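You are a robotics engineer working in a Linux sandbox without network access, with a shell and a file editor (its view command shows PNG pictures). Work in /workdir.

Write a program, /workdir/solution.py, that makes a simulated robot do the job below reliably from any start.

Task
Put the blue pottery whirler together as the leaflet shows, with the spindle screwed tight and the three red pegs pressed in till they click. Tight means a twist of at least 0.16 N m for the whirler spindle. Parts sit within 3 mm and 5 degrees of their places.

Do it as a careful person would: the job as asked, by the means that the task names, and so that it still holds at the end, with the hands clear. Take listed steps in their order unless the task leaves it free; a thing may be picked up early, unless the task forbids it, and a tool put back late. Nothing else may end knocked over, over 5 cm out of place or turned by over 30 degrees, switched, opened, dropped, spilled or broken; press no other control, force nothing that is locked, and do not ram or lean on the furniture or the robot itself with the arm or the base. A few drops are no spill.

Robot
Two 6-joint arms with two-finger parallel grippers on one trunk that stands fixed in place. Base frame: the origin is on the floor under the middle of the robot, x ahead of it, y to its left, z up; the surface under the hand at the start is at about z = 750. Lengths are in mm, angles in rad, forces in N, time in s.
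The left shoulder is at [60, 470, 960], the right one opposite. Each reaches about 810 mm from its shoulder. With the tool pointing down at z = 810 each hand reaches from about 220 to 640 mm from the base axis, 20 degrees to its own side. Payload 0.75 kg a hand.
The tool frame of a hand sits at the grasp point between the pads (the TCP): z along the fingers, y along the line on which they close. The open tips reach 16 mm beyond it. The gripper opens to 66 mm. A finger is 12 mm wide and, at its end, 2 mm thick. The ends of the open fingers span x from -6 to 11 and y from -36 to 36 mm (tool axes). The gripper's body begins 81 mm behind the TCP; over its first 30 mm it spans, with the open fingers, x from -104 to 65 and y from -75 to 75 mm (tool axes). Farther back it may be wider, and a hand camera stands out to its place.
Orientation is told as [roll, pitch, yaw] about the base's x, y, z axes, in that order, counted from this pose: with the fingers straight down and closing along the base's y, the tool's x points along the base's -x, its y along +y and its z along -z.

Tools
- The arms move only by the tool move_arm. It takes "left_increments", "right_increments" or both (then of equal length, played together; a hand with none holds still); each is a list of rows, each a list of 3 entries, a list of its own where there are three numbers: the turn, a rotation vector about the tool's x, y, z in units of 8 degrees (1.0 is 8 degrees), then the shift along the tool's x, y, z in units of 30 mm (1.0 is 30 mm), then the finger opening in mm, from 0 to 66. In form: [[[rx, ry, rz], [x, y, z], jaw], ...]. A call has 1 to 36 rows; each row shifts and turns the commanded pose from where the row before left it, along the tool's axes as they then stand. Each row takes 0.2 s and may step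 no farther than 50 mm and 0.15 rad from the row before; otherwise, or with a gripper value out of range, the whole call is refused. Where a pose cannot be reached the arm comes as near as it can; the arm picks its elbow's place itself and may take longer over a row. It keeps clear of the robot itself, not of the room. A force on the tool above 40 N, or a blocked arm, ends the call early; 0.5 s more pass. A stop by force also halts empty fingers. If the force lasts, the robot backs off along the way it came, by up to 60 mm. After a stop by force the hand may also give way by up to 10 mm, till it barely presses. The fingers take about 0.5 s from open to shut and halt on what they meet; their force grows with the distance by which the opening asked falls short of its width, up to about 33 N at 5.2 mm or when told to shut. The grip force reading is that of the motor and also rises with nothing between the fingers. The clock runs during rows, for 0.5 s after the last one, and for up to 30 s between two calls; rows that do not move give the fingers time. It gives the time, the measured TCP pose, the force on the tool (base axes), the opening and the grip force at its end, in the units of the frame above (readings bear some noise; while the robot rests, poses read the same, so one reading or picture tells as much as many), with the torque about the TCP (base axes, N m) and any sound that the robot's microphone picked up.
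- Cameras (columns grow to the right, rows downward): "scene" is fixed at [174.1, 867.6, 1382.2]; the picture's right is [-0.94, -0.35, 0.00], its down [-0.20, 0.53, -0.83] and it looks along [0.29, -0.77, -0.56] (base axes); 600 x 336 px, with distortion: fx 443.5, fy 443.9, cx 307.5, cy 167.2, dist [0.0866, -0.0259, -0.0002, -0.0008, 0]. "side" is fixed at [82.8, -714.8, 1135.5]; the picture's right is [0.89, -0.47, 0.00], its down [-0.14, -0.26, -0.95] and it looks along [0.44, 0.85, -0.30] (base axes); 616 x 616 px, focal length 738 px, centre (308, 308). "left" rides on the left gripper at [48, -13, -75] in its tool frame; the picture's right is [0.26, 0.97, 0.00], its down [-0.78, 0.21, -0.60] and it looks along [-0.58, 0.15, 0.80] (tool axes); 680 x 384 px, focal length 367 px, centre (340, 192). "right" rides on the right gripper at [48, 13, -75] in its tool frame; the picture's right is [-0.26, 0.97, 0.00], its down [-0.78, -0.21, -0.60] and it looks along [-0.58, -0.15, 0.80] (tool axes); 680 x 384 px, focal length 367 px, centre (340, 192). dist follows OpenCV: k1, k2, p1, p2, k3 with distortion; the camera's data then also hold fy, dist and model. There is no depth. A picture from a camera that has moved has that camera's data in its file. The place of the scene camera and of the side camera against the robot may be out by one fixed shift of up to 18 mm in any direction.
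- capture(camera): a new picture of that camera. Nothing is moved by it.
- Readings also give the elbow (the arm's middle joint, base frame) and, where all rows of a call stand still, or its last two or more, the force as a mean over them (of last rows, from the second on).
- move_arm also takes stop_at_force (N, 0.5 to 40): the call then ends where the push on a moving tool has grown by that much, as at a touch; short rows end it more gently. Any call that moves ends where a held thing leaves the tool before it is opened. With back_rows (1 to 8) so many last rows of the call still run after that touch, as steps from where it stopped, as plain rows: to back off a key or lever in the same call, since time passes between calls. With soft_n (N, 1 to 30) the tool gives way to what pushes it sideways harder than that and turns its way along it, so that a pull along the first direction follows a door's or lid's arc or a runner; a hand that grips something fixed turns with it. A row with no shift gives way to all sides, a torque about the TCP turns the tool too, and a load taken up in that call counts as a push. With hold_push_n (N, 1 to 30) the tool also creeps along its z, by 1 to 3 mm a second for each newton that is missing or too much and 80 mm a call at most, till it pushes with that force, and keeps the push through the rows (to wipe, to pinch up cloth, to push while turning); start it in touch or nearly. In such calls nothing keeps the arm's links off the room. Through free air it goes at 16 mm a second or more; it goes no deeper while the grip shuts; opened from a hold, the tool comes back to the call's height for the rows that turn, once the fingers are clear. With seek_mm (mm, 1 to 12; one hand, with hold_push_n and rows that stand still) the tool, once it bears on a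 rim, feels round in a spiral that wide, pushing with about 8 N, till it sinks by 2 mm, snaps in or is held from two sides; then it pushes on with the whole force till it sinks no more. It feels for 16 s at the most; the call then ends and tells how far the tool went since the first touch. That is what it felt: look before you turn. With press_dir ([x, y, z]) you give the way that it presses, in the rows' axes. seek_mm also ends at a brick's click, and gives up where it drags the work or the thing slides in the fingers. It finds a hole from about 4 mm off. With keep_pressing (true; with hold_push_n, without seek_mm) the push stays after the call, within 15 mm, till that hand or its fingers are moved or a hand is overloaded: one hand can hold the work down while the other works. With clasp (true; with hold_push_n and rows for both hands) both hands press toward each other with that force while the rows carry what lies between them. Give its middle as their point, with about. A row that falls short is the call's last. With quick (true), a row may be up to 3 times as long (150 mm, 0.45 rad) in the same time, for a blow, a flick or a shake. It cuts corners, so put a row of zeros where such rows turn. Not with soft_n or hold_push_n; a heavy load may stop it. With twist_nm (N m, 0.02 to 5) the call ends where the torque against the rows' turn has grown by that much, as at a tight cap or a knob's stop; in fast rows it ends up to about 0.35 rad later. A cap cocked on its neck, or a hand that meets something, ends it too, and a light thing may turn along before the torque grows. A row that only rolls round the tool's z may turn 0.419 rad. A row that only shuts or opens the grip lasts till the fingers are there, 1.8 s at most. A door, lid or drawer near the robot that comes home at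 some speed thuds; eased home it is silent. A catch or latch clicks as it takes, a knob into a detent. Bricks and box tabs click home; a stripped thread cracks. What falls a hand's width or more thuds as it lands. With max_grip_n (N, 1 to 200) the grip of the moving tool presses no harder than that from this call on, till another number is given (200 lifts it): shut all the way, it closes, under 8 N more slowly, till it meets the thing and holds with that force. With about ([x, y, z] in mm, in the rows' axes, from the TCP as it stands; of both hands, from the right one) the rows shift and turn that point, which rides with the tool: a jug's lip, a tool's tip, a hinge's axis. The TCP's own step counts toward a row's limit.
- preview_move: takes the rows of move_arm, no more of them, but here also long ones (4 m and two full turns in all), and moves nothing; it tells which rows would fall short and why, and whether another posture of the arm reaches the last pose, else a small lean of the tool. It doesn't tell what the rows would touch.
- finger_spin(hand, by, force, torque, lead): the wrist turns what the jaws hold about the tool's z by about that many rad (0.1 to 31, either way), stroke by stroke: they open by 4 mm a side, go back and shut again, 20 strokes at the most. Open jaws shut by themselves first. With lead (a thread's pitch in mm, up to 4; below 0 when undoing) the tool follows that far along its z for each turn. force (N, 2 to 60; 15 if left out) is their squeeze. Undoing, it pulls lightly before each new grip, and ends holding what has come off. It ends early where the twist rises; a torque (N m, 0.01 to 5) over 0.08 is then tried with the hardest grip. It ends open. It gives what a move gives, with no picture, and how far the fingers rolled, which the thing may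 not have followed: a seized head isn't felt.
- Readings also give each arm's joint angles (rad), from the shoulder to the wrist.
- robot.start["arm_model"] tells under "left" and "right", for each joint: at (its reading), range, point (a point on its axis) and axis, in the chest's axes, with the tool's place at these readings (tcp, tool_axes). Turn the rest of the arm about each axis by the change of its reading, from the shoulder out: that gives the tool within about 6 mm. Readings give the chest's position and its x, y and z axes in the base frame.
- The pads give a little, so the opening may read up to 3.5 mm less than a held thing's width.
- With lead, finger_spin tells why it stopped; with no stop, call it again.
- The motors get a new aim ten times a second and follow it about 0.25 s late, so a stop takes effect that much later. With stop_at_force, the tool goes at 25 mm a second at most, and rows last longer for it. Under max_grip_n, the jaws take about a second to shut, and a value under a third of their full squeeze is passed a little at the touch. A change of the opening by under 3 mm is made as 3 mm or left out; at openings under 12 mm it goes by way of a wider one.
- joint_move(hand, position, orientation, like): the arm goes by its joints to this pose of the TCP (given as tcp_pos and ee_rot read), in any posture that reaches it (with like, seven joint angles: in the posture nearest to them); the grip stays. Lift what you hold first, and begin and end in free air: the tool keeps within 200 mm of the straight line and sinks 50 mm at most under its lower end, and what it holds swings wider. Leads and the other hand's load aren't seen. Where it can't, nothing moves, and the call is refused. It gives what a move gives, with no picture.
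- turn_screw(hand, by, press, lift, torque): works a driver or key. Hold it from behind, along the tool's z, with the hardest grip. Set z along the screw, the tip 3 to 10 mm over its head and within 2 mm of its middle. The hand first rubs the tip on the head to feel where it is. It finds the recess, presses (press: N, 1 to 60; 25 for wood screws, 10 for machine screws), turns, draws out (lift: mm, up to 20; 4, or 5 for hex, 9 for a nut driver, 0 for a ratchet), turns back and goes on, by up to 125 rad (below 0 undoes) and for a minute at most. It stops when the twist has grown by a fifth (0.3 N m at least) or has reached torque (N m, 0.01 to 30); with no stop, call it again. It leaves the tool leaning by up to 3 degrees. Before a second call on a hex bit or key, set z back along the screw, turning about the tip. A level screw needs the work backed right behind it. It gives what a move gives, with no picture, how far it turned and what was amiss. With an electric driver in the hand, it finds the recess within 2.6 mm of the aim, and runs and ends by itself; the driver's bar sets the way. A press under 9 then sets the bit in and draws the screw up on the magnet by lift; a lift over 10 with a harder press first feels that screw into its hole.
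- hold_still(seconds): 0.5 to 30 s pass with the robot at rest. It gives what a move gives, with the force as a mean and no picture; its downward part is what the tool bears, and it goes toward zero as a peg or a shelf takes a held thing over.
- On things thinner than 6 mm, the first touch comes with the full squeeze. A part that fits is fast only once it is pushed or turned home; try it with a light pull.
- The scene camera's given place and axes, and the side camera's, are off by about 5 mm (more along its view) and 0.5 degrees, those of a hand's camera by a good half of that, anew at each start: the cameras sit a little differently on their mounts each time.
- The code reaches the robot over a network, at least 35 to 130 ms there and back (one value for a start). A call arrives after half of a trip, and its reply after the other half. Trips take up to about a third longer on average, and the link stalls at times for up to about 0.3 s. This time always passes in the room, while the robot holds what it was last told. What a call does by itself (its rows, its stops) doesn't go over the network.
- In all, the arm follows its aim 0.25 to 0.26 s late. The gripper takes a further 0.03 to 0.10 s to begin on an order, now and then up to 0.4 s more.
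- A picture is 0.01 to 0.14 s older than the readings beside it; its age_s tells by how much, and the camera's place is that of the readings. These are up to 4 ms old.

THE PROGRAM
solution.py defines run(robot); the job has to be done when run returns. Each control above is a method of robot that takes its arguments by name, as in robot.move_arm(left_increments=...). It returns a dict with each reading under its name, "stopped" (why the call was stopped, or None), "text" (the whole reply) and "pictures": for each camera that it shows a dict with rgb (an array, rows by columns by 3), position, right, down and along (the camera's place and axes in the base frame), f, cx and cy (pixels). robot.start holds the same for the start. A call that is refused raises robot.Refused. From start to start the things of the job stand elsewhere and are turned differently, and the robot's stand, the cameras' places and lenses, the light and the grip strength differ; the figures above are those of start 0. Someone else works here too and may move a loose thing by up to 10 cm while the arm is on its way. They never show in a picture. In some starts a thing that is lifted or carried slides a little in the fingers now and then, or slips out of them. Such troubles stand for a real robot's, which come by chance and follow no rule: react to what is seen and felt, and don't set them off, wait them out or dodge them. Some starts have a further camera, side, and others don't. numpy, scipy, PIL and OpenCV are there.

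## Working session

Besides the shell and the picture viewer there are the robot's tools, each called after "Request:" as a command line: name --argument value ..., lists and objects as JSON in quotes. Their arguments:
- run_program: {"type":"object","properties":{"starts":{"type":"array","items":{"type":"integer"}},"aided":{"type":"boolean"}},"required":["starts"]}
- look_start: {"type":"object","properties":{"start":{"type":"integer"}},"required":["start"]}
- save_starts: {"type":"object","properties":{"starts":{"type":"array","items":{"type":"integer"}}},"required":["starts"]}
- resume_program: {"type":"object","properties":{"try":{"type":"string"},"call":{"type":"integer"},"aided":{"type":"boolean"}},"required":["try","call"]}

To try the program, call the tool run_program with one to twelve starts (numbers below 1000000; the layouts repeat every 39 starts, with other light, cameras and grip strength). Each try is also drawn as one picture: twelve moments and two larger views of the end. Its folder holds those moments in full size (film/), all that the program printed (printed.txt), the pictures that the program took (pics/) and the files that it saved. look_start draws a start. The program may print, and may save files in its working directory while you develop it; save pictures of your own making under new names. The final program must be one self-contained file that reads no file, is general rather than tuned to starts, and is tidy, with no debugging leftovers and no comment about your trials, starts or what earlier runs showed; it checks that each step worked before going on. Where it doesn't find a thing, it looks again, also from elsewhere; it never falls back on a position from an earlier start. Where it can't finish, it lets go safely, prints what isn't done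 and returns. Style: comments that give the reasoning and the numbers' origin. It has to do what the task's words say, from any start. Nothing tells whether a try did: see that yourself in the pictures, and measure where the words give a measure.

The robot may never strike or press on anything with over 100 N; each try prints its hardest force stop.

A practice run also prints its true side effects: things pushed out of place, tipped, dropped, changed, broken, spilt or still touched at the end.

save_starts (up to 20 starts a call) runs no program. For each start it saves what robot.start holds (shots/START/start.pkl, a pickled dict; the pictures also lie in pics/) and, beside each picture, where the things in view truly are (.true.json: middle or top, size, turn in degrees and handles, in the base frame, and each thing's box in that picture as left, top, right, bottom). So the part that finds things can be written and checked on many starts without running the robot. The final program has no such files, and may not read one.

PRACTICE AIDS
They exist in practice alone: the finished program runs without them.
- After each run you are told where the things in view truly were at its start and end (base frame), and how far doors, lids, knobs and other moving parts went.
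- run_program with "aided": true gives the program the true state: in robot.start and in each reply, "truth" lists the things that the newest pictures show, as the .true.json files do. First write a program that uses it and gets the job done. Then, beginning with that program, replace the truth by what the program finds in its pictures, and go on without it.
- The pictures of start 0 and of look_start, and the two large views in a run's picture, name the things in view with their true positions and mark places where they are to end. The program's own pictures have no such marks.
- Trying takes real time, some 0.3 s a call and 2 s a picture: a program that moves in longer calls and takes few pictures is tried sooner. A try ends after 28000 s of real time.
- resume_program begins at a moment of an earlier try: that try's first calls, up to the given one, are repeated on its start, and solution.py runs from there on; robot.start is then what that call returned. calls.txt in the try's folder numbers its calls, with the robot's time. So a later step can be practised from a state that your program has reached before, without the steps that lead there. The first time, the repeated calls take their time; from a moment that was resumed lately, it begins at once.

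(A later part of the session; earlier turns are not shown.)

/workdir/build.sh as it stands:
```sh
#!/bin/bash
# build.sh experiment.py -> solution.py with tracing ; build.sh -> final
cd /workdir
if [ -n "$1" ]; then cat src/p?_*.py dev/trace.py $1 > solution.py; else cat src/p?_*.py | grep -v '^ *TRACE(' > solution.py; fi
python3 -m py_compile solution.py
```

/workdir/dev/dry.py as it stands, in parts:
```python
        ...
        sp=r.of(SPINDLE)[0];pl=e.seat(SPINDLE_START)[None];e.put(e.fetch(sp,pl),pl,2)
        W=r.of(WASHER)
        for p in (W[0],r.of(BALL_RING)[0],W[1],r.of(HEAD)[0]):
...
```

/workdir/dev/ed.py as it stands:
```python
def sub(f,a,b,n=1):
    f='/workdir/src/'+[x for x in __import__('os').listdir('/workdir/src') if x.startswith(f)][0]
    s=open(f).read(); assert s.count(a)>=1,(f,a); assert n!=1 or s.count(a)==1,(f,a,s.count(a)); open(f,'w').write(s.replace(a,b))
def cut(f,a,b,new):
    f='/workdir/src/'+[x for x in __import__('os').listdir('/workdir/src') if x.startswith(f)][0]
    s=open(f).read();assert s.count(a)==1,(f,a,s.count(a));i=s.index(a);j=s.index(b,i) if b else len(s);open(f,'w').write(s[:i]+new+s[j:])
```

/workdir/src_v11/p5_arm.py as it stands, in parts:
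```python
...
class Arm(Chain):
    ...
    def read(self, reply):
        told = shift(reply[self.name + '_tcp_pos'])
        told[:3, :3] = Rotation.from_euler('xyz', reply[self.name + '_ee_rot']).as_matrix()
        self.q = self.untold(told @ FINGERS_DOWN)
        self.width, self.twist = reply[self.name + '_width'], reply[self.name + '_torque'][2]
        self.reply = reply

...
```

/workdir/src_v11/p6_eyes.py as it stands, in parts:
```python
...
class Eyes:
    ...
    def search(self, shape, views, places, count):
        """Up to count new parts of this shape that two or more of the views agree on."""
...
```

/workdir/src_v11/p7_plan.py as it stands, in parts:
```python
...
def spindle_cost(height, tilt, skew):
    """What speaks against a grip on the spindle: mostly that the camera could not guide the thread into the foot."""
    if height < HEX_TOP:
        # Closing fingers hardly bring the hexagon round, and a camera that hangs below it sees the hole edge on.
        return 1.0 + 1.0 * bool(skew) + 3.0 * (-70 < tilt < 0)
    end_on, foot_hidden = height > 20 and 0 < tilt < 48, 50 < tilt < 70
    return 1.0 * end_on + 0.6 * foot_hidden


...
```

View /workdir/runs/069_start464/film.png

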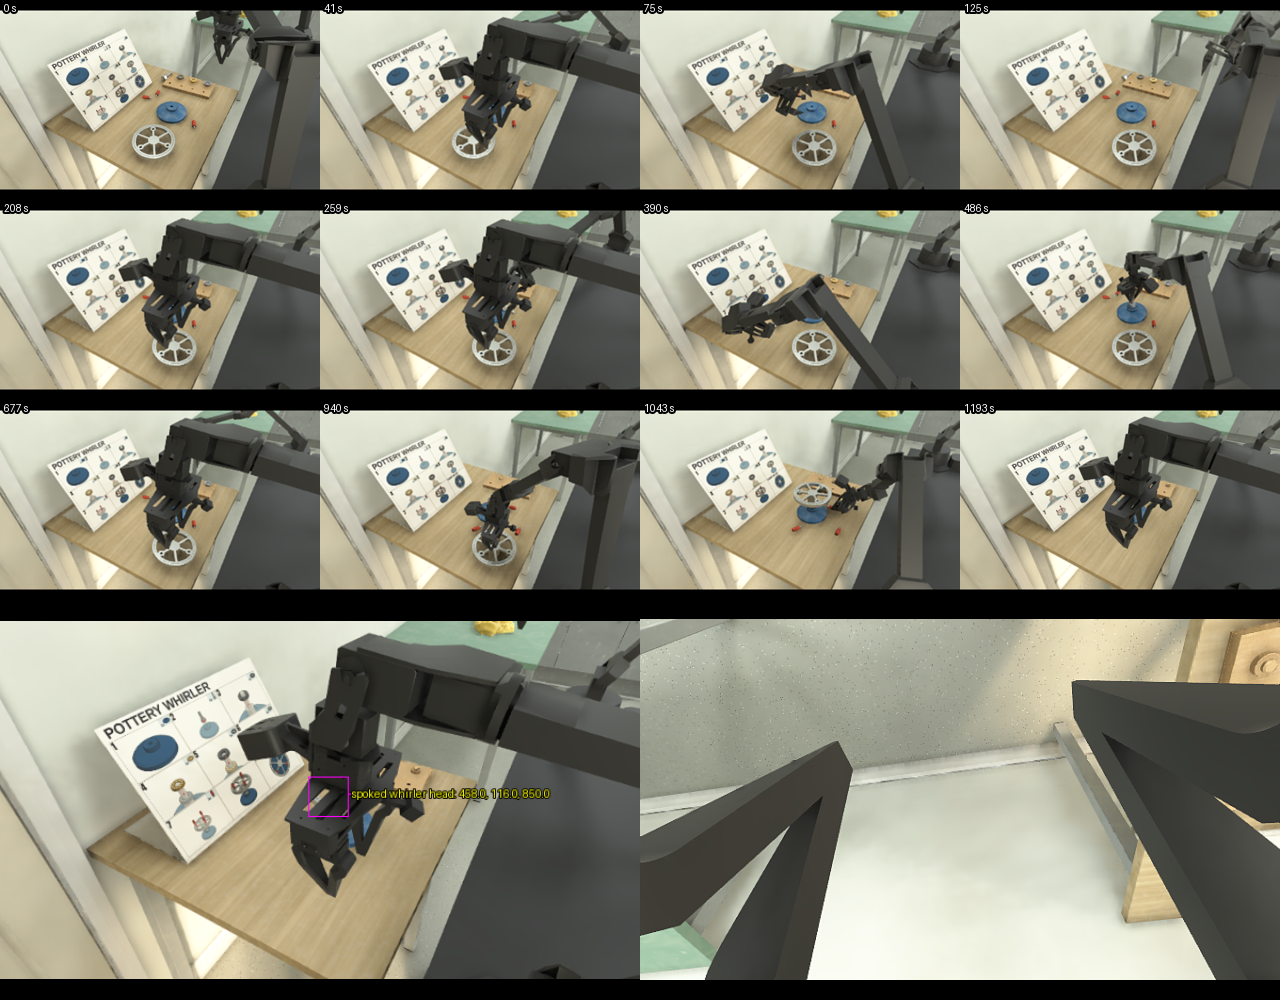

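```bash
cd /workdir; ls runs/069_start464; cat dev/tr.sh; cat dev/trace.py | head -70
```

```text
calls.txt
film
film.png
log.pkl
looks
pics
printed.txt
solution.py
state_241.pkl
state_271.pkl
state_308.pkl
state_340.pkl
state_446.pkl
state_477.pkl
state_505.pkl
state_534.pkl
state_62.pkl
trace.txt
#!/bin/bash
# tr.sh RUN [pattern]: compact trace
sed 's/\[ */[/g; s/  */ /g; s/ \]/]/g; s/-0\.\([] ]\)/0\1/g; s/\.\([] ]\)/\1/g; s/ t[0-9]* c[0-9]*//; s/z\[0 0 1\]//g' /workdir/runs/$1*/trace.txt | grep -E "${2:-.}" | cut -c1-${3:-170}
import pickle,time,os
np.set_printoptions(precision=2,suppress=True,linewidth=250)
class Counted:
    """counts calls as calls.txt does, logs replies"""
    n=0;clock=0
    def __init__(s,r): s.r=r;s.start=r.start;s.Refused=r.Refused
    def __getattr__(s,k):
        f=getattr(s.r,k)
        def g(**a):
            out=f(**a);Counted.n+=1;Counted.clock=out.get('clock',Counted.clock)
            if k!='capture':
                extra=[l for l in out['text'].split('\n') if not l.startswith(('left','right','chest','clock'))]
                if extra: TRACE('TEXT',extra,[x for x in out if not x.startswith(('left','right','chest','clock','text','stopped','pictures'))])
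                LOG.append((Counted.n,k,a,{x:y for x,y in out.items() if x!='pictures'}))
            return out
        return g
LOG=[]
def TRACE(tag,*a):
    def f(x):
        if isinstance(x,Fit): return f"[{getattr(x.shape,'name','')} {spot(x.pose)} z{x.pose[:3,2]} m{x.match:.2f} v{x.visible:.2f} t{x.tint:.2f}]"
        if isinstance(x,Hold): return f'H(w{x.thickness:.0f} jaw{x.jaw:.0f} h{carry(x.tool,x.pad[None])[0,2]:.0f} tilt{np.arctan2(x.tool[0,2],-x.tool[2,2])/DEG:.0f} c{x.cost:.1f})'
        if isinstance(x,Chain): return x.name
        if isinstance(x,Shape): return x.name
        if isinstance(x,Thing): return f"<{x.shape.name} {spot(x.pose)} z{x.pose[:3,2]}>"
        if isinstance(x,np.ndarray) and x.shape==(4,4): return f"P{spot(x)}z{x[:3,2]}"
        if isinstance(x,np.ndarray) and x.size>12: return f"rms{np.sqrt(np.mean(x**2)):.2f}"
        if isinstance(x,float): return f"{x:.2f}"
        return str(x)
    with open('trace.txt','a') as o: print(f'#{Counted.n} t{Counted.clock:.0f} c{time.process_time():.0f}',tag,*map(f,a),file=o)
    if tag=='step': checkpoint(*a)
SHAPES={s.name:s for s in (FOOT,SPINDLE,PEG,WASHER,BALL_RING,HEAD,BOARD,LEAFLET,RIM,SHEET)}
class _P(pickle.Pickler):
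    def persistent_id(s,o):
        if isinstance(o,Shape): return ('shape',o.name)
        if isinstance(o,Counted): return ('robot',)
        if isinstance(o,type) and o.__name__ in ('Thing','Room','Arm','Eyes','Job','Hands','View','Hold','Job'): return ('class',o.__name__)
def checkpoint(job,*a):
    views=job.views;job.views=[]
    with open(f'state_{Counted.n}.pkl','wb') as o: _P(o).dump(job)
    job.views=views;save_log()
def save_log(): pickle.dump(LOG,open('log.pkl','wb'))
def restore(path,robot):
    class U(pickle.Unpickler):
        def persistent_load(s,p): return SHAPES[p[1]] if p[0]=='shape' else robot if p[0]=='robot' else globals()[p[1]]
    Counted.n=int(path.split('_')[-1][:-4])
    e=U(open(path,'rb')).load()
    for a in e.arms:
        a.__dict__.setdefault('shunned',[]);a.__dict__.setdefault('clicked',False);q,w=a.q,a.width;a.read(robot.start);TRACE('restore',a,(a.q-q)*1000,a.width-w,robot.start.get('stopped'))
        assert np.abs(a.q-q).max()<.04 and abs(a.width-w)<3,'replay differs'
    return e
def dump_views(e,name='views.pkl'):
    pickle.dump(dict(err=[a.error for a in e.arms],wood=[a.wood for a in e.arms],foot=e.foot.pose,views=[(v.arm.name,v.q,v.width,cv2.imencode('.png',v.rgb)[1]) for v in e.views]),open(name,'wb'))
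_look=Eyes.look
def _traced_look(s,arm):
    v=_look(s,arm);os.makedirs('looks',exist_ok=True);cv2.imwrite(f'looks/{Counted.n}.png',v.rgb[...,::-1])
    pickle.dump(dict(arm=arm.name,q=v.q,width=v.width,err=arm.error,wood=arm.wood,focal=v.focal,centre=v.centre,load=v.load and (v.load.shape.name,v.load.pose),pad=getattr(arm,'hold',None) and arm.hold.pad,things=[(t.shape.name,t.pose) for t in s.room.things]),open(f'looks/{Counted.n}.pkl','wb'))
    return v
Eyes.look=_traced_look
def where():
    import traceback
    return ' '.join(l.split(', in ')[1]+':'+l.split('line ')[1].split(',')[0] for l in traceback.format_exc().split('\n') if ', in ' in l)
Arm.force=property(lambda s:np.array(s.reply[s.name+'_contact_force']),lambda s,v:None)
```

```bash
cd /workdir; dev/tr.sh 069_start464 | awk -F'[# ]' '$2>=62 && $2<=150' | grep -v -E "search|fallen" | head -90; echo; dev/tr.sh 069_start441 | awk -F'[# ]' '$2>=47 && $2<=85' | head -50; echo; dev/tr.sh 069_start429 | awk -F'[# ]' '$2>=410 && $2<=426'
```

```text
#62 things <foot [453.61 118.49 750] > <leaflet [666.69 166.67 755.65] z[0.5 -0.02 0.86]> <peg [333.77 140.47 758] z[0.45 -0.9 0]> <peg [581.21 31.57 758] z[0.19 -0.98 0]
#62 step <<run_path>.Job object at 0x7f5d75da27b0>
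#62 plan <spindle [610.43 -117.68 771] z[-0.28 -0.94 0.21]> 3.25 right H(w16 jaw32 h24 tilt42 c0.4) P[0 0 0] None
#64 whirler <foot [453.61 118.49 750] > [foot [453.39 117.81 750.3]  m0.78 v0.91 t0.72]
#66 before <spindle [610.43 -117.68 771] z[-0.28 -0.94 0.21]> [spindle [610.9 -114.96 770.59] z[-0.18 -0.96 0.22] m0.58 v0.56 t0.96]
#69 at [0.26 0.22 0.17] [-15.5 -5.6 3.2]
#70 gripped 15.00 [-0.82 -0.09 0.09] [-15.7 -6.7 2.5]
#71 lifted 15.00 [1.1 0.2 -6.7] [-1.13 22.81 0.9 -5.22 5 0.49]
#72 load <spindle [18.4 0 29.23] z[-0.67 0 -0.74]> P[14.72 -0.12 29.29]z[-0.71 -0.01 -0.7] [spindle [607.88 -119.66 805.42] z[-0.2 -0.96 0.18] m0.77 v0.50 t0.97]
#75 hover [-1.85 0.47 -0.36]
#76 load <spindle [14.72 -0.12 29.29] z[-0.71 -0.01 -0.7]> P[14.72 -0.12 29.29]z[-0.71 -0.01 -0.7] [spindle [451.79 118.97 838.94]  m0.73 v0.50 t0.40]
#76 group [0 0 0 0 0 0] 0.00 0.00
#79 hover [-0.07 0.79 -0.33]
#80 dip [-1.8 -0.78 0.69] [0 0] [0 -0.5 -0.6] 15.00
#81 dip [1.35 -2.5 -1.72] [0 0] [-2.8 -4.6 1.6] 15.00
#82 dip [1.05 -0.94 -1.63] [0 0] [-1.7 -4.2 4.3] 15.00
#83 dip [0.56 -1.48 -2] [-0.6 -0.89] [2.7 5.1 2.2] 15.00
#84 dip [0.9 -0.78 -2.15] [1.11 0.55] [-6.6 -10.7 4.9] 15.00
#84 inserted 2.00 [0.9 -0.78 -2.15]
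#85 released [1.22 0.56 0]
#90 whirler <foot [453.39 117.81 750.3] > [foot [452.86 118.61 749.86]  m0.84 v0.61 t0.90]
#90 spindle [spindle [449.71 115.29 822.44] z[-0.03 -0.03 1] m0.23 v1.00 t0.47]
#92 whirler <foot [452.86 118.61 749.86] > [foot [453.25 118.34 750.53]  m0.85 v0.60 t0.91]
#92 spindle [spindle [456.43 115.26 822.69] z[0 0.02 1] m0.19 v1.00 t0.48]
#94 whirler <foot [453.25 118.34 750.53] > [foot [453.14 118.92 750.16] z[0 -0.01 1] m0.84 v0.60 t0.85]
#94 spindle [spindle [454.9 118.9 826.44] z[0.03 -0.01 1] m0.30 v1.00 t0.35]
#94 trouble the spindle is not where it was attempt:2428 mount_spindle:2295
#98 whirler <foot [453.14 118.92 750.16] > [foot [453.13 118.96 749.97]  m0.87 v0.94 t0.86]
#98 spindle [spindle [450.02 118.01 827.6] z[0.01 -0.01 1] m0.27 v1.00 t0.35]
#100 whirler <foot [453.13 118.96 749.97] > [foot [453.16 118.37 750.19]  m0.91 v0.93 t0.83]
#100 spindle [spindle [456.1 119.37 821.64]  m0.22 v1.00 t0.40]
#102 whirler <foot [453.16 118.37 750.19] > [foot [453.2 118.68 750.54]  m0.77 v1.00 t0.91]
#102 spindle [spindle [454.6 119.75 819.96] z[-0.01 0 1] m0.14 v1.00 t0.73]
#112 plan <spindle [391.77 87.3 776.47] z[-0.7 -0.43 -0.57]> 5.18 left H(w16 jaw32 h14 tilt118 c0.2) P[0 0 0] P[543.18 253.32 763.3]z[0 0.99 -0.14]
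#114 before <spindle [391.77 87.3 776.47] z[-0.7 -0.43 -0.57]> [spindle [392.02 87.53 775.76] z[-0.71 -0.43 -0.56] m0.83 v0.69 t0.97]
#117 at [-0.27 -1.1 -0.31] [-7.2 8.1 1.7]
#118 gripped 15.20 [-0.74 -0.49 -0.58] [-8.2 8.7 2.8]
#119 lifted 15.20 [-0.5 0.8 -6.6] [0.94 26.72 3.68 -2.15 3.48 0.3]
#123 lower [-0.91 0.49 5.99] [-13 7 0.4] 15.20 left
#124 lower [0.38 -0.38 -1.02] [1.7 -0.3 3.3] 15.20 left
#125 released [0.24 0.87 -0.45]
#127 plan <spindle [543.57 252.93 763.3] z[0 0.99 -0.14]> 2.19 left H(w16 jaw32 h4 tilt-50 c0.0) P[0 0 0] None
#129 whirler <foot [453.2 118.68 750.54] > [foot [453.14 118.87 749.58]  m0.90 v1.00 t0.83]
#131 before <spindle [543.57 252.93 763.3] z[0 0.99 -0.14]> [spindle [542.23 251.77 761.54] z[0.01 0.99 -0.17] m0.88 v1.00 t0.85]
#136 at [0.76 -0.2 0.36] [6.6 -1.7 -2.4]
#137 gripped 15.20 [1.16 -0.34 0.39] [0.2 -1.5 0.4]
#138 lifted 15.20 [9.6 -1.4 -7] [2.93 26.82 3.94 -9.41 -1.85 3.96]
#139 load <spindle [-0.98 0 14.09] z[0.77 0 -0.64]> P[-0.03 0.19 12.48]z[0.75 0 -0.66] [spindle [539.28 254.04 812.34] z[0.01 0.99 -0.15] m0.71 v0.52 t0.82]
#143 hover [-1.46 0.07 -3.76]
#144 load <spindle [-0.03 0.19 12.48] z[0.75 0 -0.66]> P[-0.03 0.2 12.48]z[0.75 0 -0.66] [spindle [452.44 119.01 834.98] z[0.01 0.01 1] m0.73 v0.52 t0.97]
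#144 group [0.13 -0.13 0.8 -0.06 0 0] 0.96 0.29
#146 hover [0.38 -0.72 0.32]
#147 dip [-2.49 1.26 0.31] [0 0] [-1.5 4.1 1] 15.20
#148 dip [-1.44 1.04 -2.34] [0 0] [-7.1 9.5 1.2] 15.30
#149 dip [-1.2 1.01 -2.37] [0 0] [-5.2 5.2 5.2] 15.30
#150 dip [-1.07 1.14 -2.47] [-0.8 0.71] [2.8 -7 5.3] 15.30

#47 search 0.75 [head [402.6 325.42 749.77]  m0.68 v0.86 t0.94] 3 True [head [404.63 326.07 749.54]  m0.87 v0.98 t0.98]
#47 search 0.79 [head [402.1 325.57 749.23]  m0.71 v0.97 t0.95] 3 True [head [404.35 326.91 749.16]  m0.87 v0.98 t0.98]
#47 search 0.70 [head [404.25 325.31 749.7]  m0.65 v0.86 t0.95] 3 True [head [404.61 326.19 749.48]  m0.87 v0.98 t0.98]
#47 search 0.42 [head [426.66 368.5 749.47]  m0.35 v0.95 t0.85] 3 True [head [426.9 367.16 749.31] z[0.01 0.01 1] m0.39 v1.00 t0.71]
#47 search 0.90 [peg [410.08 -177.94 757.2] z[-0.98 -0.2 0] m0.88 v1.00 t0.82] 3 True [peg [410.11 -177.39 756.94] z[-0.98 -0.19 0] m0.84 v1.00 t0.80]
#47 search 0.88 [peg [378.06 9.04 756.94] z[-0.85 0.52 0] m0.82 v1.00 t0.91] 3 True [peg [377.71 8.71 756.64] z[-0.85 0.53 0] m0.79 v1.00 t0.82]
#47 search 0.81 [peg [279.33 -117.93 758.46] z[-0.99 -0.12 0] m0.80 v1.00 t0.74] 3 True [peg [278.44 -117.76 758.04] z[-0.99 -0.12 0] m0.90 v1.00 t0.75]
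#47 search 0.69 [peg [400.17 -179.92 757.86] z[0.98 0.19 0] m0.46 v1.00 t0.79] 3 True [peg [402.22 -179.38 757.8] z[0.98 0.18 0] m0.64 v1.00 t0.73]
#47 search 0.67 [peg [370.76 13.41 756.6] z[0.85 -0.53 0] m0.54 v1.00 t0.83] 3 True [peg [369.94 13.53 756.57] z[0.85 -0.52 0] m0.68 v1.00 t0.79]
#47 search 0.65 [peg [271.63 -118.48 758.66] z[0.99 0.12 0] m0.69 v1.00 t0.66] 3 True [peg [270.92 -119.06 758.47] z[0.99 0.11 0] m0.82 v1.00 t0.65]
#47 search 0.91 [washer [506.26 -113.87 775.6]  m0.72 v1.00 t0.99] 3 True [washer [505.51 -113.69 775.58]  m0.76 v1.00 t0.96]
#47 search 0.88 [washer [357.02 -113.21 776.45]  m0.78 v1.00 t0.98] 3 True [washer [356.11 -113.4 776.37]  m0.87 v1.00 t0.82]
#47 search 0.46 [washer [352.79 362.32 775.96]  m0.52 v1.00 t0.69] 3 True [washer [353.34 359.21 775.94]  m0.63 v1.00 t0.55]
#47 search 0.50 [washer [458.65 309.92 775.56]  m0.48 v1.00 t0.60] 3 True [washer [459.39 311.16 775.56]  m0.45 v1.00 t0.64]
#47 search 0.52 [washer [437.48 295.54 776.2]  m0.56 v1.00 t0.50] 3 True [washer [435.41 293.84 776.18]  m0.54 v1.00 t0.73]
#47 search 0.93 [ball ring [430.29 -113.7 775.65]  m0.80 v1.00 t0.95] 3 True [ball ring [430.52 -113.5 775.64]  m0.82 v1.00 t0.98]
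#47 search 0.52 [ball ring [448.35 309.56 776.14]  m0.55 v1.00 t0.52] 3 True [ball ring [447.8 306.7 776.11]  m0.63 v1.00 t0.37]
#47 search 0.54 [ball ring [429.44 304.41 775.8]  m0.43 v1.00 t0.65] 3 True [ball ring [429.43 299.78 775.76]  m0.57 v1.00 t0.40]
#47 search 0.50 [ball ring [438.48 -66.87 776.05]  m0.30 v1.00 t0.99] 3 True [ball ring [437.58 -70.77 776.03]  m0.13 v1.00 t0.98]
#47 search 0.46 [spindle [471.5 -234.31 773.63] z[-0.97 -0.15 0.2] m0.28 v1.00 t0.99] 3 True [spindle [471.19 -233.54 773.94] z[-0.95 -0.18 0.25] m0.41 v1.00 t0.97]
#47 search 0.52 [spindle [569.5 -161.62 772.15] z[0.37 0.91 0.19] m0.65 v1.00 t0.85] 3 True [spindle [566.35 -159.27 771.35] z[0.37 0.91 0.21] m0.69 v1.00 t0.86]
#47 search 0.46 [spindle [238.44 -161.96 762.81] z[-0.32 0.91 -0.26] m0.32 v0.73 t0.93] 3 False [spindle [238.05 -162 762.81] z[-0.32 0.91 -0.25] m0.31 v0.61 t0.79]
#47 search 0.45 [spindle [236.84 -181.46 764.92] z[-0.29 0.95 -0.1] m0.38 v0.74 t0.99] 3 True [spindle [234.66 -180.16 764.94] z[-0.29 0.95 -0.11] m0.29 v0.41 t0.95]
#47 search 0.44 [spindle [466.49 -229.18 761.84] z[0.98 0.07 -0.19] m0.29 v1.00 t0.98] 3 True [spindle [466.33 -229.34 761.23] z[0.96 0.07 -0.27] m0.57 v1.00 t0.95]
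#47 search 0.42 [spindle [567.79 -162.12 772.29] z[-0.26 -0.93 0.26] m0.42 v1.00 t0.80] 3 True [spindle [567.04 -162.67 772.21] z[-0.24 -0.92 0.3] m0.52 v1.00 t0.97]
#47 search 0.46 [spindle [230.99 -150.21 761.39] z[0.01 -0.99 -0.11] m0.35 v0.74 t0.97] 3 True [spindle [231.98 -150.11 761.47] z[-0.07 -0.98 -0.19] m0.34 v0.85 t0.97]
#47 search 0.44 [spindle [231.82 -167.03 762.25] z[-0.01 -0.96 -0.26] m0.39 v0.78 t0.99] 3 False [spindle [231.56 -165.38 762.32] z[-0.06 -0.94 -0.34] m0.42 v0.78 t0.96]
#47 board 0.78 [board [445.55 -84.06 749.78]  m0.86 v0.88 t1.00]
#47 things <foot [456.87 116.97 750] > <leaflet [640.38 200.92 754.29] z[0.51 -0.05 0.86]> <head [402.1 325.57 750] > <peg [378.06 9.04 758] z[-0.85 0.52 0]> <peg [410.08
#47 step <<run_path>.Job object at 0x7f36202ce7b0>
#47 plan <spindle [569.5 -161.62 772.5] z[0.39 0.9 0.21]> 6.15 right H(w16 jaw32 h4 tilt104 c0.0) P[0 0 0] P[292.88 44.14 763.3]z[0.5 0.86 -0.14]
#49 before <spindle [569.5 -161.62 772.5] z[0.39 0.9 0.21]> [spindle [566.38 -158.81 771.55] z[0.36 0.9 0.23] m0.80 v0.76 t0.91]
#53 at [0.3 1.08 0.63] [-10.3 -5.7 3.4]
#54 gripped 14.90 [0 0.73 0.49] [-12.4 -6.3 1.9]
#55 lifted 14.90 [-0.3 0.4 -7.7] [0.67 21.09 9.51 0.04 2.56 -4.98]
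#58 lower [0.93 -0.76 6.34] [-3.4 -8.5 0.8] 14.90 right
#59 lower [0.67 -0.49 -0.53] [0.2 0 4.5] 14.90 right
#60 released [-0.39 0.52 -0.19]
#62 plan <spindle [293.55 43.65 763.3] z[0.5 0.86 -0.14]> 2.21 left H(w16 jaw32 h4 tilt-50 c0.0) P[0 0 0] None
#65 whirler <foot [456.87 116.97 750] > [foot [457.05 116.8 750.13]  m0.94 v0.95 t0.97]
#67 before <spindle [293.55 43.65 763.3] z[0.5 0.86 -0.14]> [spindle [289.46 42.13 761.83] z[0.52 0.84 -0.12] m0.48 v1.00 t0.97]
#67 trouble the spindle is not where it was attempt:2428 mount_spindle:2292 stand_spindle:2189 fetch:1973 take:1717 grasp:1693
#75 search 0.76 [spindle [290.81 44.65 761.92] z[0.53 0.84 -0.15] m0.79 v1.00 t0.91] 2 True [spindle [290.8 42.78 760.3] z[0.53 0.84 -0.13] m0.77 v1.00 t0.97]
#75 search 0.55 [spindle [297.12 52.29 770.14] z[-0.54 -0.81 0.21] m0.43 v1.00 t0.98] 2 True [spindle [297.35 52.17 769.9] z[-0.53 -0.82 0.22] m0.60 v1.00 t0.97]
#75 plan <spindle [290.81 44.65 763.3] z[0.53 0.84 -0.14]> 2.30 left H(w16 jaw32 h4 tilt60 c0.0) P[0 0 0] None
#77 whirler <foot [457.05 116.8 750.13] > [foot [457.37 116.87 750.17] z[0 0.01 1] m0.87 v0.94 t0.84]
#79 before <spindle [290.81 44.65 763.3] z[0.53 0.84 -0.14]> [spindle [290.2 43.6 760.73] z[0.52 0.84 -0.15] m0.91 v0.79 t0.81]

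#410 whirler <head [458.38 112.77 828.8] > [head [457.78 112.72 828.86]  m0.75 v1.00 t0.96]
#410 in boss [-0.43 -0.07 0.18] [peg [503.74 144.03 879.24] z[0 0.02 1] m0.75 v1.00 t0.88]
#410 step <<run_path>.Job object at 0x7f1edcba67b0>
#410 plan <peg [370.12 221.1 758] z[0.5 0.87 0]> 1.86 left H(w16 jaw30 h5 tilt-46 c0.0) P[0 0 0] None
#412 whirler <head [457.78 112.72 828.86] > [head [457.76 113.41 828.74]  m0.74 v0.87 t0.81]
#414 before <peg [370.12 221.1 758] z[0.5 0.87 0]> [peg [365.85 221.38 756.18] z[0.51 0.86 0] m0.84 v1.00 t0.91]
#420 at [-0.01 -0.76 -0.55] [2 -0.6 -3.1]
#421 gripped 0.00 [-0.09 -0.83 -0.67] [0.4 -0.1 -3.8]
#422 released [-0.29 0.49 -0.4]
#424 trouble the peg is not between the fingers attempt:2428 press_in:2340 fetch:1973 take:1717 grasp:1713
```

```bash
cd /workdir; dev/tr.sh 069_start429 | awk -F'[# ]' '$2>=424 && $2<=440' | grep -v fallen | head; cat dev/ins.py; python3 - <<'EOF'
from PIL import Image
ims=[Image.open(f'/workdir/runs/069_start464/looks/{n}.png') for n in (66,72,76,90)]
W=Image.new('RGB',(1360,768))
for k,i in enumerate(ims): W.paste(i,((k%2)*680,(k//2)*384))
W.save('/workdir/v.png')
EOF
```

```text
#424 trouble the peg is not between the fingers attempt:2428 press_in:2340 fetch:1973 take:1717 grasp:1713
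#432 search 0.83 [peg [424.37 312.61 757.67] z[0.86 0.51 0] m0.82 v1.00 t0.77] 2 True [peg [423.81 312.72 757.52] z[0.86 0.51 0] m0.73 v1.00 t0.83]
#432 search 0.70 [peg [432.73 317.6 756.78] z[-0.87 -0.49 0] m0.63 v1.00 t0.72] 2 True [peg [433.02 317.97 756.45] z[-0.85 -0.52 0] m0.47 v1.00 t0.79]
#432 plan <peg [424.37 312.61 758] z[0.86 0.51 0]> 1.80 left H(w16 jaw30 h5 tilt-46 c0.0) P[0 0 0] None
#434 whirler <head [457.76 113.41 828.74] > [head [457.97 112.92 829.09]  m0.77 v0.91 t0.70]
#437 before <peg [424.37 312.61 758] z[0.86 0.51 0]> [peg [421.7 312.02 756.08] z[0.87 0.5 0] m0.82 v1.00 t0.90]
import glob,re,sys
import numpy as np
rows=[]
for d in sorted(glob.glob('/workdir/runs/0[3-9]*')):
    try: T=open(d+'/trace.txt').read().split('\n')
    except: continue
    hold=None;loads=[];dips=[]
    for l in T:
        m=re.search(r'plan <spindle.*?> \S+ (\w+) (H\(.*?\))',l)
        if m: hold=m[1]+' '+m[2];loads=[]
        m=re.search(r'load <spindle \[(.*?)\].*?> P\[(.*?)\]z\[(.*?)\].* m(\S+)',l)
        if m:
            if not loads: first=np.array(m[1].split(),float)
            p=np.array(m[2].split(),float);z=np.array(m[3].split(),float)
            loads.append(f'{(p-first)@z:.1f}/m{m[4]}');dips=[]
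        m=re.search(r' dip \[(.*?)\]',l)
        if m: dips.append(float(m[1].split()[2]))
        m=re.search(r'inserted 2.00 \[(.*?)\]',l)
        if m: print(d.split('/')[-1][:3]+'_'+d.split('start')[1],hold,'along',*loads,'off',np.round(np.array(m[1].split(),float),1),'n',len(dips))
```

View /workdir/v.png

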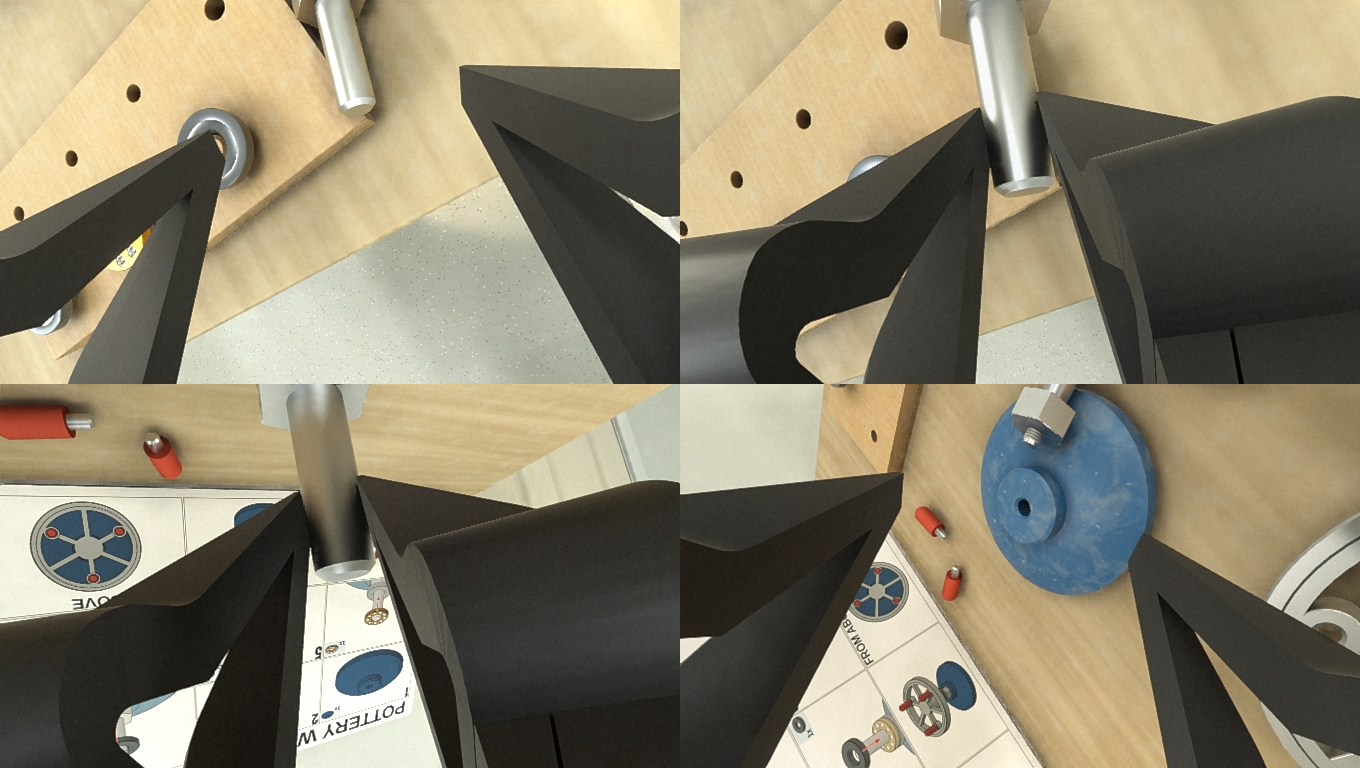

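```bash
cd /workdir; cat > dev/ins4.py <<'EOF'
import glob,re,sys,collections
import numpy as np
st=collections.defaultdict(list)
for d in sorted(glob.glob('/workdir/runs/0[3-9]*')):
    try: T=open(d+'/trace.txt').read().split('\n')
    except: continue
    hold=None;pend=None
    for l in T:
        m=re.search(r'plan <spindle.*?> \S+ (\w+) H\(w(\d+) jaw\d+ h(\S+) tilt(\S+)',l)
        if m: hold=(int(m[2]),int(m[3]),int(m[4]));side=m[1][0]
        m=re.search(r' group .*\] (\S+) (\S+)$',l)
        if m: vis=m[2]
        m=re.search(r'inserted 2.00 \[(.*?)\]',l)
        if m: pend=[hold,d.split('/')[-1][:3]+'_'+d.split('start')[1]+side,float(m[1].split()[2]),vis,0]
        if pend and re.search(r'^\S+ \S+ \S+ spindle \[',l):
            mm=float(re.search(r' m(\S+)',l)[1]);pend[4]+=1
            if mm>=.5: st[pend[0]].append(('ok',*pend[1:4]));pend=None
            elif pend[4]==3: st[pend[0]].append(('FELL',*pend[1:4]));pend=None
for k in sorted(st): print(k,len(st[k]),'vis',np.median([float(x[3]) for x in st[k]]),[x[1:] for x in st[k] if x[0]!='ok'])
EOF
python3 dev/ins4.py
```

```text
(16, 4, -66) 11 vis 0.03 []
(16, 4, -60) 7 vis 0.19 []
(16, 4, -55) 9 vis 0.22 []
(16, 4, -50) 19 vis 0.27 []
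(16, 4, -46) 6 vis 0.27 []
(16, 4, 46) 3 vis 0.07 []
(16, 4, 50) 1 vis 0.14 []
(16, 4, 55) 4 vis 0.0 []
(16, 4, 60) 3 vis 0.0 []
(16, 4, 66) 14 vis 0.0 [('051_169l', -1.9, '0.00')]
(16, 14, 66) 2 vis 0.0 []
(16, 24, -50) 2 vis 0.265 []
(16, 24, -46) 2 vis 0.355 []
(16, 24, -42) 3 vis 0.35 []
(16, 24, 42) 1 vis 0.0 [('069_464r', -2.15, '0.00')]
(35, -20, -60) 1 vis 0.19 []
(35, -20, -55) 1 vis 0.33 []
(35, -20, 66) 2 vis 0.42500000000000004 [('061_402r', -1.11, '0.45')]
```

```bash
cd /workdir; python3 - <<'EOF'
exec(open('dev/ed.py').read())
sub('p7',"""    end_on, foot_hidden = height > 20 and 0 < tilt < 48, 50 < tilt < 70
    return 1.0 * end_on + 0.6 * foot_hidden""","""    end_on, foot_hidden, thread_unseen = height > 20 and 0 < tilt < 48, 50 < tilt < 70, height > 10 and -70 < tilt < 0
    return 1.0 * end_on + 0.6 * foot_hidden + 2.0 * thread_unseen""")
EOF
./build.sh; (OMP_NUM_THREADS=1 timeout 560 python3 dev/dry.py 1 $(seq 0 19) > /tmp/d1.txt &  OMP_NUM_THREADS=1 timeout 560 python3 dev/dry.py 1 $(seq 20 38) > /tmp/d2.txt; wait); cat /tmp/d1.txt /tmp/d2.txt | sed 's/<[^>]*>//g' | cut -c1-150
```

```text
0 74s [0] spR4.2(w35j47)[h-20 t-50] waL0.8 baL1.5 waR2.1 peL4.3> peR6.8(w42j54)> heL0.0 peL2.6 peL3.7(w16j44) peL1.8
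1 84s peL4.3> foL1.9 [140] spR1.7[h4 t42] waR0.8 baR0.8 waR0.8 peR5.9(w42j54)> heL0.1 peR1.8 peR1.9 peL1.8
2 83s [0] spL3.2[h4 t66] waL1.0 baL1.9 waR2.2 peR5.0(w42j54)> peR7.4> peL4.3> heL0.0 peL1.9 peL2.0 peL1.8
3 101s foL0.1 [40] spR5.1[h4 t-104]> spL2.4[h4 t66] waR0.8 baR0.8 waR0.8 peL4.4> peL8.2(w16j44)> heL0.0 peR1.9 peL1.9 peL1.9
4 74s [0] spL4.1(w16j32)[h4 t-66] waL1.1 baL1.6 waR1.9 peL6.1(w16j37)> peR5.8(w42j54)> heL0.0 peR2.0 peR1.8 peL1.8
5 92s [0] spL4.0(w16j39)[h4 t60] waR0.8 baR0.8 waR0.8 peL4.4> peL8.6(w16j37)> heL0.0 peR6.2(w16j44) peL1.9 peL1.8
20 61s [0] spL5.2[h4 t-104]> spL2.2[h4 t-50] waL1.0 baL1.6 waR1.9 peL7.2> heL0.0 peR2.5 peL2.7 peL1.9
21 56s foL0.2 [60] spR5.7[h4 t90]> spR2.2[h4 t-50] waR0.8 baR0.8 waR0.8 heL0.0 peR3.1 peR2.7 peR2.9
22 72s [0] spL2.9[h4 t66] waL0.9 baL1.5 waR1.9 peL5.4> heL0.0 peR4.8(w16j30) peL1.8 peL2.2
23 79s [0] spL6.3(w16j39)[h4 t-60] waL1.7 baR1.9 waR1.9 peR5.9(w42j54)> peL4.4> heL0.0 peR2.8 peR1.8 peL1.9
24 73s [0] spR7.3(w35j47)[h-20 t118]> spL2.2[h4 t-50] waL0.7 baL1.3 waR1.9 peL5.0> heL0.0 peR2.0 peL4.3(w16j44) peL1.9
25 59s [0] spR7.0[h4 t90]> spR2.2[h4 t-50] waL1.1 baL1.8 waR1.8 heL0.0 peR2.4 peR2.9 peR9.6(w16j44)> peL2.0
26 92s peL4.4> foL0.5 [80] spR4.1(w16j32)[h4 t-66] waR0.4 baR0.4 waR0.4 heL0.0 peR3.2 peL2.5 peL1.9
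```

```bash
cd /workdir; grep -l "plan <spindle.*h14 tilt66\|plan <spindle.*h24 tilt" runs/0[3-6]*/trace.txt | sed 's/.*start//; s/\/.*//' | awk '{print $1%39}' | sort -n | uniq -c; sed -e 's/^        W=r.of(WASHER)/        raise Trouble("stop")\n        W=r.of(WASHER)/' dev/dry.py > dev/dry4.py; (for s in 1 2 3; do OMP_NUM_THREADS=1 timeout 180 python3 dev/dry4.py $s 35 12 16; done > /tmp/d1.txt &  for s in 4 5 6; do OMP_NUM_THREADS=1 timeout 180 python3 dev/dry4.py $s 35 0 ; done > /tmp/d2.txt; wait); cat /tmp/d1.txt /tmp/d2.txt | sed 's/<[^>]*>//g; s/FAIL stop.*//' | cut -c1-150
```

```text
      2 2
      1 5
      4 16
      1 27
      1 29
      4 35
      1 38
35 5s [0] spR4.0[h24 t-50] 
12 12s [0] spR5.9[h4 t104]> spL2.2[h4 t-50] 
16 4s [0] spR3.2[h24 t-50] 
35 3s [0] spR3.5[h24 t-50] 
12 8s [0] spR6.0[h4 t104]> spL2.2[h4 t-50] 
16 3s [0] spR3.3[h24 t-50] 
35 3s [0] spR3.8[h24 t-50] 
12 8s [0] spR6.0[h4 t104]> spL2.2[h4 t-50] 
16 3s [0] spR3.2[h24 t-50] 
35 4s [0] spR4.3[h24 t-50] 
0 5s [0] spR4.1(w35j47)[h-20 t-55] 
35 4s [0] spR3.5[h24 t-50] 
0 4s [0] spR3.9(w35j47)[h-20 t-55] 
35 4s [0] spR3.7[h24 t-50] 
0 4s [0] spR3.9(w35j47)[h-20 t-55] 
```

```bash
cd /workdir; ./build.sh; python3 dev/unused.py; grep -n -i -E "TRACE|trial|debug|earlier run|start [0-9]|open\(|pickle" solution.py; rm -rf src_v11; cp -r src src_v11; md5sum solution.py
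```

```text
attr set()
long []
2447 131009
c0d8f55622052c1b22a32307f08f1aae  solution.py
```

Request:
run_program --starts '[500,501,502,503]'

```text
start 500: the program ran to its end; ended at 1015 s after 460 calls; force stops 0; side effects: none; picture: runs/070_start500/film.png
truly, at the start (base frame, mm): bearing washer middle [356.0, -221.0, 779.0], turned 89.0 degrees; ball ring middle [431.0, -223.0, 780.0], turned 89.0 degrees; bearing washer middle [506.0, -225.0, 779.0], turned 89.0 degrees; spoked whirler head middle [547.0, 211.0, 770.0], turned -36.0 degrees; whirler spindle middle [371.0, -48.0, 763.0], turned -52.0 degrees; centring peg middle [530.0, -294.0, 758.0], turned 101.0 degrees; centring peg middle [436.0, -297.0, 758.0], turned 152.0 degrees; centring peg middle [377.0, 64.0, 758.0], turned -167.0 degrees; cast whirler foot middle [510.0, 15.0, 771.0], turned -90.0 degrees; whirler parts board middle [446.0, -194.0, 765.0], turned -91.0 degrees; leaflet middle [783.0, -67.0, 883.0], turned -93.0 degrees
truly, at the end (base frame, mm): bearing washer middle [441.0, 85.0, 811.0], turned -116.0 degrees; ball ring middle [441.0, 85.0, 819.0], turned -116.0 degrees; bearing washer middle [441.0, 85.0, 826.0], turned -139.0 degrees; spoked whirler head middle [440.0, 84.0, 850.0], turned -42.0 degrees; whirler spindle middle [441.0, 85.0, 821.0], turned 73.0 degrees; centring peg middle [458.0, 32.0, 880.0], turned 50.0 degrees; centring peg middle [386.0, 96.0, 880.0], turned -150.0 degrees; centring peg middle [477.0, 126.0, 880.0], turned -101.0 degrees
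Done: spindle screwed tight
Done: first washer
Done: ball ring
Done: second washer
Done: head
Done: first peg
Done: second peg
Done: third peg

start 501: the program ran to its end; ended at 872 s after 414 calls; force stops 0; side effects: none; picture: runs/070_start501/film.png
truly, at the start (base frame, mm): bearing washer middle [360.0, -115.0, 779.0], turned 90.0 degrees; ball ring middle [435.0, -115.0, 780.0], turned 90.0 degrees; bearing washer middle [510.0, -115.0, 779.0], turned 90.0 degrees; spoked whirler head middle [446.0, 295.0, 770.0], turned 90.0 degrees; whirler spindle middle [430.0, -201.0, 763.0], turned 69.0 degrees; centring peg middle [586.0, 62.0, 758.0], turned -68.0 degrees; centring peg middle [401.0, 9.0, 758.0], turned -20.0 degrees; centring peg middle [328.0, 163.0, 758.0], turned 12.0 degrees; cast whirler foot middle [460.0, 115.0, 771.0], turned -90.0 degrees; whirler parts board middle [450.0, -85.0, 765.0], turned -90.0 degrees
truly, at the end (base frame, mm): bearing washer middle [461.0, 114.0, 826.0], turned 118.0 degrees; ball ring middle [461.0, 114.0, 819.0], turned -162.0 degrees; bearing washer middle [460.0, 114.0, 811.0], turned 179.0 degrees; spoked whirler head middle [460.0, 115.0, 850.0], turned 77.0 degrees; whirler spindle middle [460.0, 115.0, 821.0], turned 122.0 degrees; centring peg middle [498.0, 155.0, 880.0], turned -152.0 degrees; centring peg middle [406.0, 128.0, 880.0], turned -109.0 degrees; centring peg middle [475.0, 62.0, 880.0], turned -139.0 degrees
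Done: spindle screwed tight
Done: first washer
Done: ball ring
Done: second washer
Done: head
Done: first peg
Done: second peg
Done: third peg

start 502: the program ran to its end; ended at 814 s after 386 calls; force stops 0; side effects: none; picture: runs/070_start502/film.png
truly, at the start (base frame, mm): bearing washer middle [355.0, -91.0, 779.0], turned 96.0 degrees; ball ring middle [429.0, -83.0, 780.0], turned 96.0 degrees; bearing washer middle [504.0, -76.0, 779.0], turned 96.0 degrees; spoked whirler head middle [504.0, 358.0, 770.0], turned 62.0 degrees; whirler spindle middle [579.0, 151.0, 763.0], turned -23.0 degrees; centring peg middle [347.0, 145.0, 758.0], turned -18.0 degrees; centring peg middle [347.0, 88.0, 758.0], turned -29.0 degrees; centring peg middle [346.0, 302.0, 758.0], turned 1.0 degrees; whirler parts board middle [441.0, -52.0, 765.0], turned -84.0 degrees; cast whirler foot middle [460.0, 165.0, 771.0], turned -90.0 degrees
truly, at the end (base frame, mm): bearing washer middle [460.0, 165.0, 826.0], turned 130.0 degrees; ball ring middle [460.0, 165.0, 819.0], turned 130.0 degrees; bearing washer middle [460.0, 166.0, 811.0], turned -158.0 degrees; spoked whirler head middle [459.0, 165.0, 850.0], turned 69.0 degrees; whirler spindle middle [460.0, 165.0, 821.0], turned 53.0 degrees; centring peg middle [468.0, 110.0, 880.0], turned -145.0 degrees; centring peg middle [407.0, 185.0, 880.0], turned -122.0 degrees; centring peg middle [503.0, 200.0, 880.0], turned 79.0 degrees
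Done: spindle screwed tight
Done: first washer
Done: ball ring
Done: second washer
Done: head
Done: first peg
Done: second peg
Done: third peg

start 503: the program ran to its end; ended at 1036 s after 487 calls; force stops 0; side effects: none; picture: runs/070_start503/film.png
truly, at the start (base frame, mm): bearing washer middle [390.0, -147.0, 779.0], turned 95.0 degrees; ball ring middle [465.0, -141.0, 780.0], turned 95.0 degrees; bearing washer middle [540.0, -135.0, 779.0], turned 95.0 degrees; spoked whirler head middle [430.0, 314.0, 770.0], turned 94.0 degrees; whirler spindle middle [616.0, -122.0, 771.0], turned -15.0 degrees; centring peg middle [615.0, 81.0, 758.0], turned -165.0 degrees; centring peg middle [341.0, 138.0, 758.0], turned 116.0 degrees; centring peg middle [587.0, 28.0, 758.0], turned 100.0 degrees; cast whirler foot middle [460.0, 115.0, 771.0], turned -90.0 degrees; whirler parts board middle [478.0, -110.0, 765.0], turned -85.0 degrees
truly, at the end (base frame, mm): bearing washer middle [460.0, 116.0, 826.0], turned -150.0 degrees; ball ring middle [461.0, 116.0, 819.0], turned 19.0 degrees; bearing washer middle [461.0, 116.0, 811.0], turned 60.0 degrees; spoked whirler head middle [460.0, 116.0, 850.0], turned 166.0 degrees; whirler spindle middle [460.0, 116.0, 821.0], turned 70.0 degrees; centring peg middle [513.0, 131.0, 880.0], turned -66.0 degrees; centring peg middle [420.0, 154.0, 880.0], turned -109.0 degrees; centring peg middle [447.0, 62.0, 880.0], turned -121.0 degrees
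Trouble: the spindle is not where it was
Done: spindle screwed tight
Done: first washer
Done: ball ring
Done: second washer
Done: head
Done: first peg
Done: second peg
Done: third peg
```

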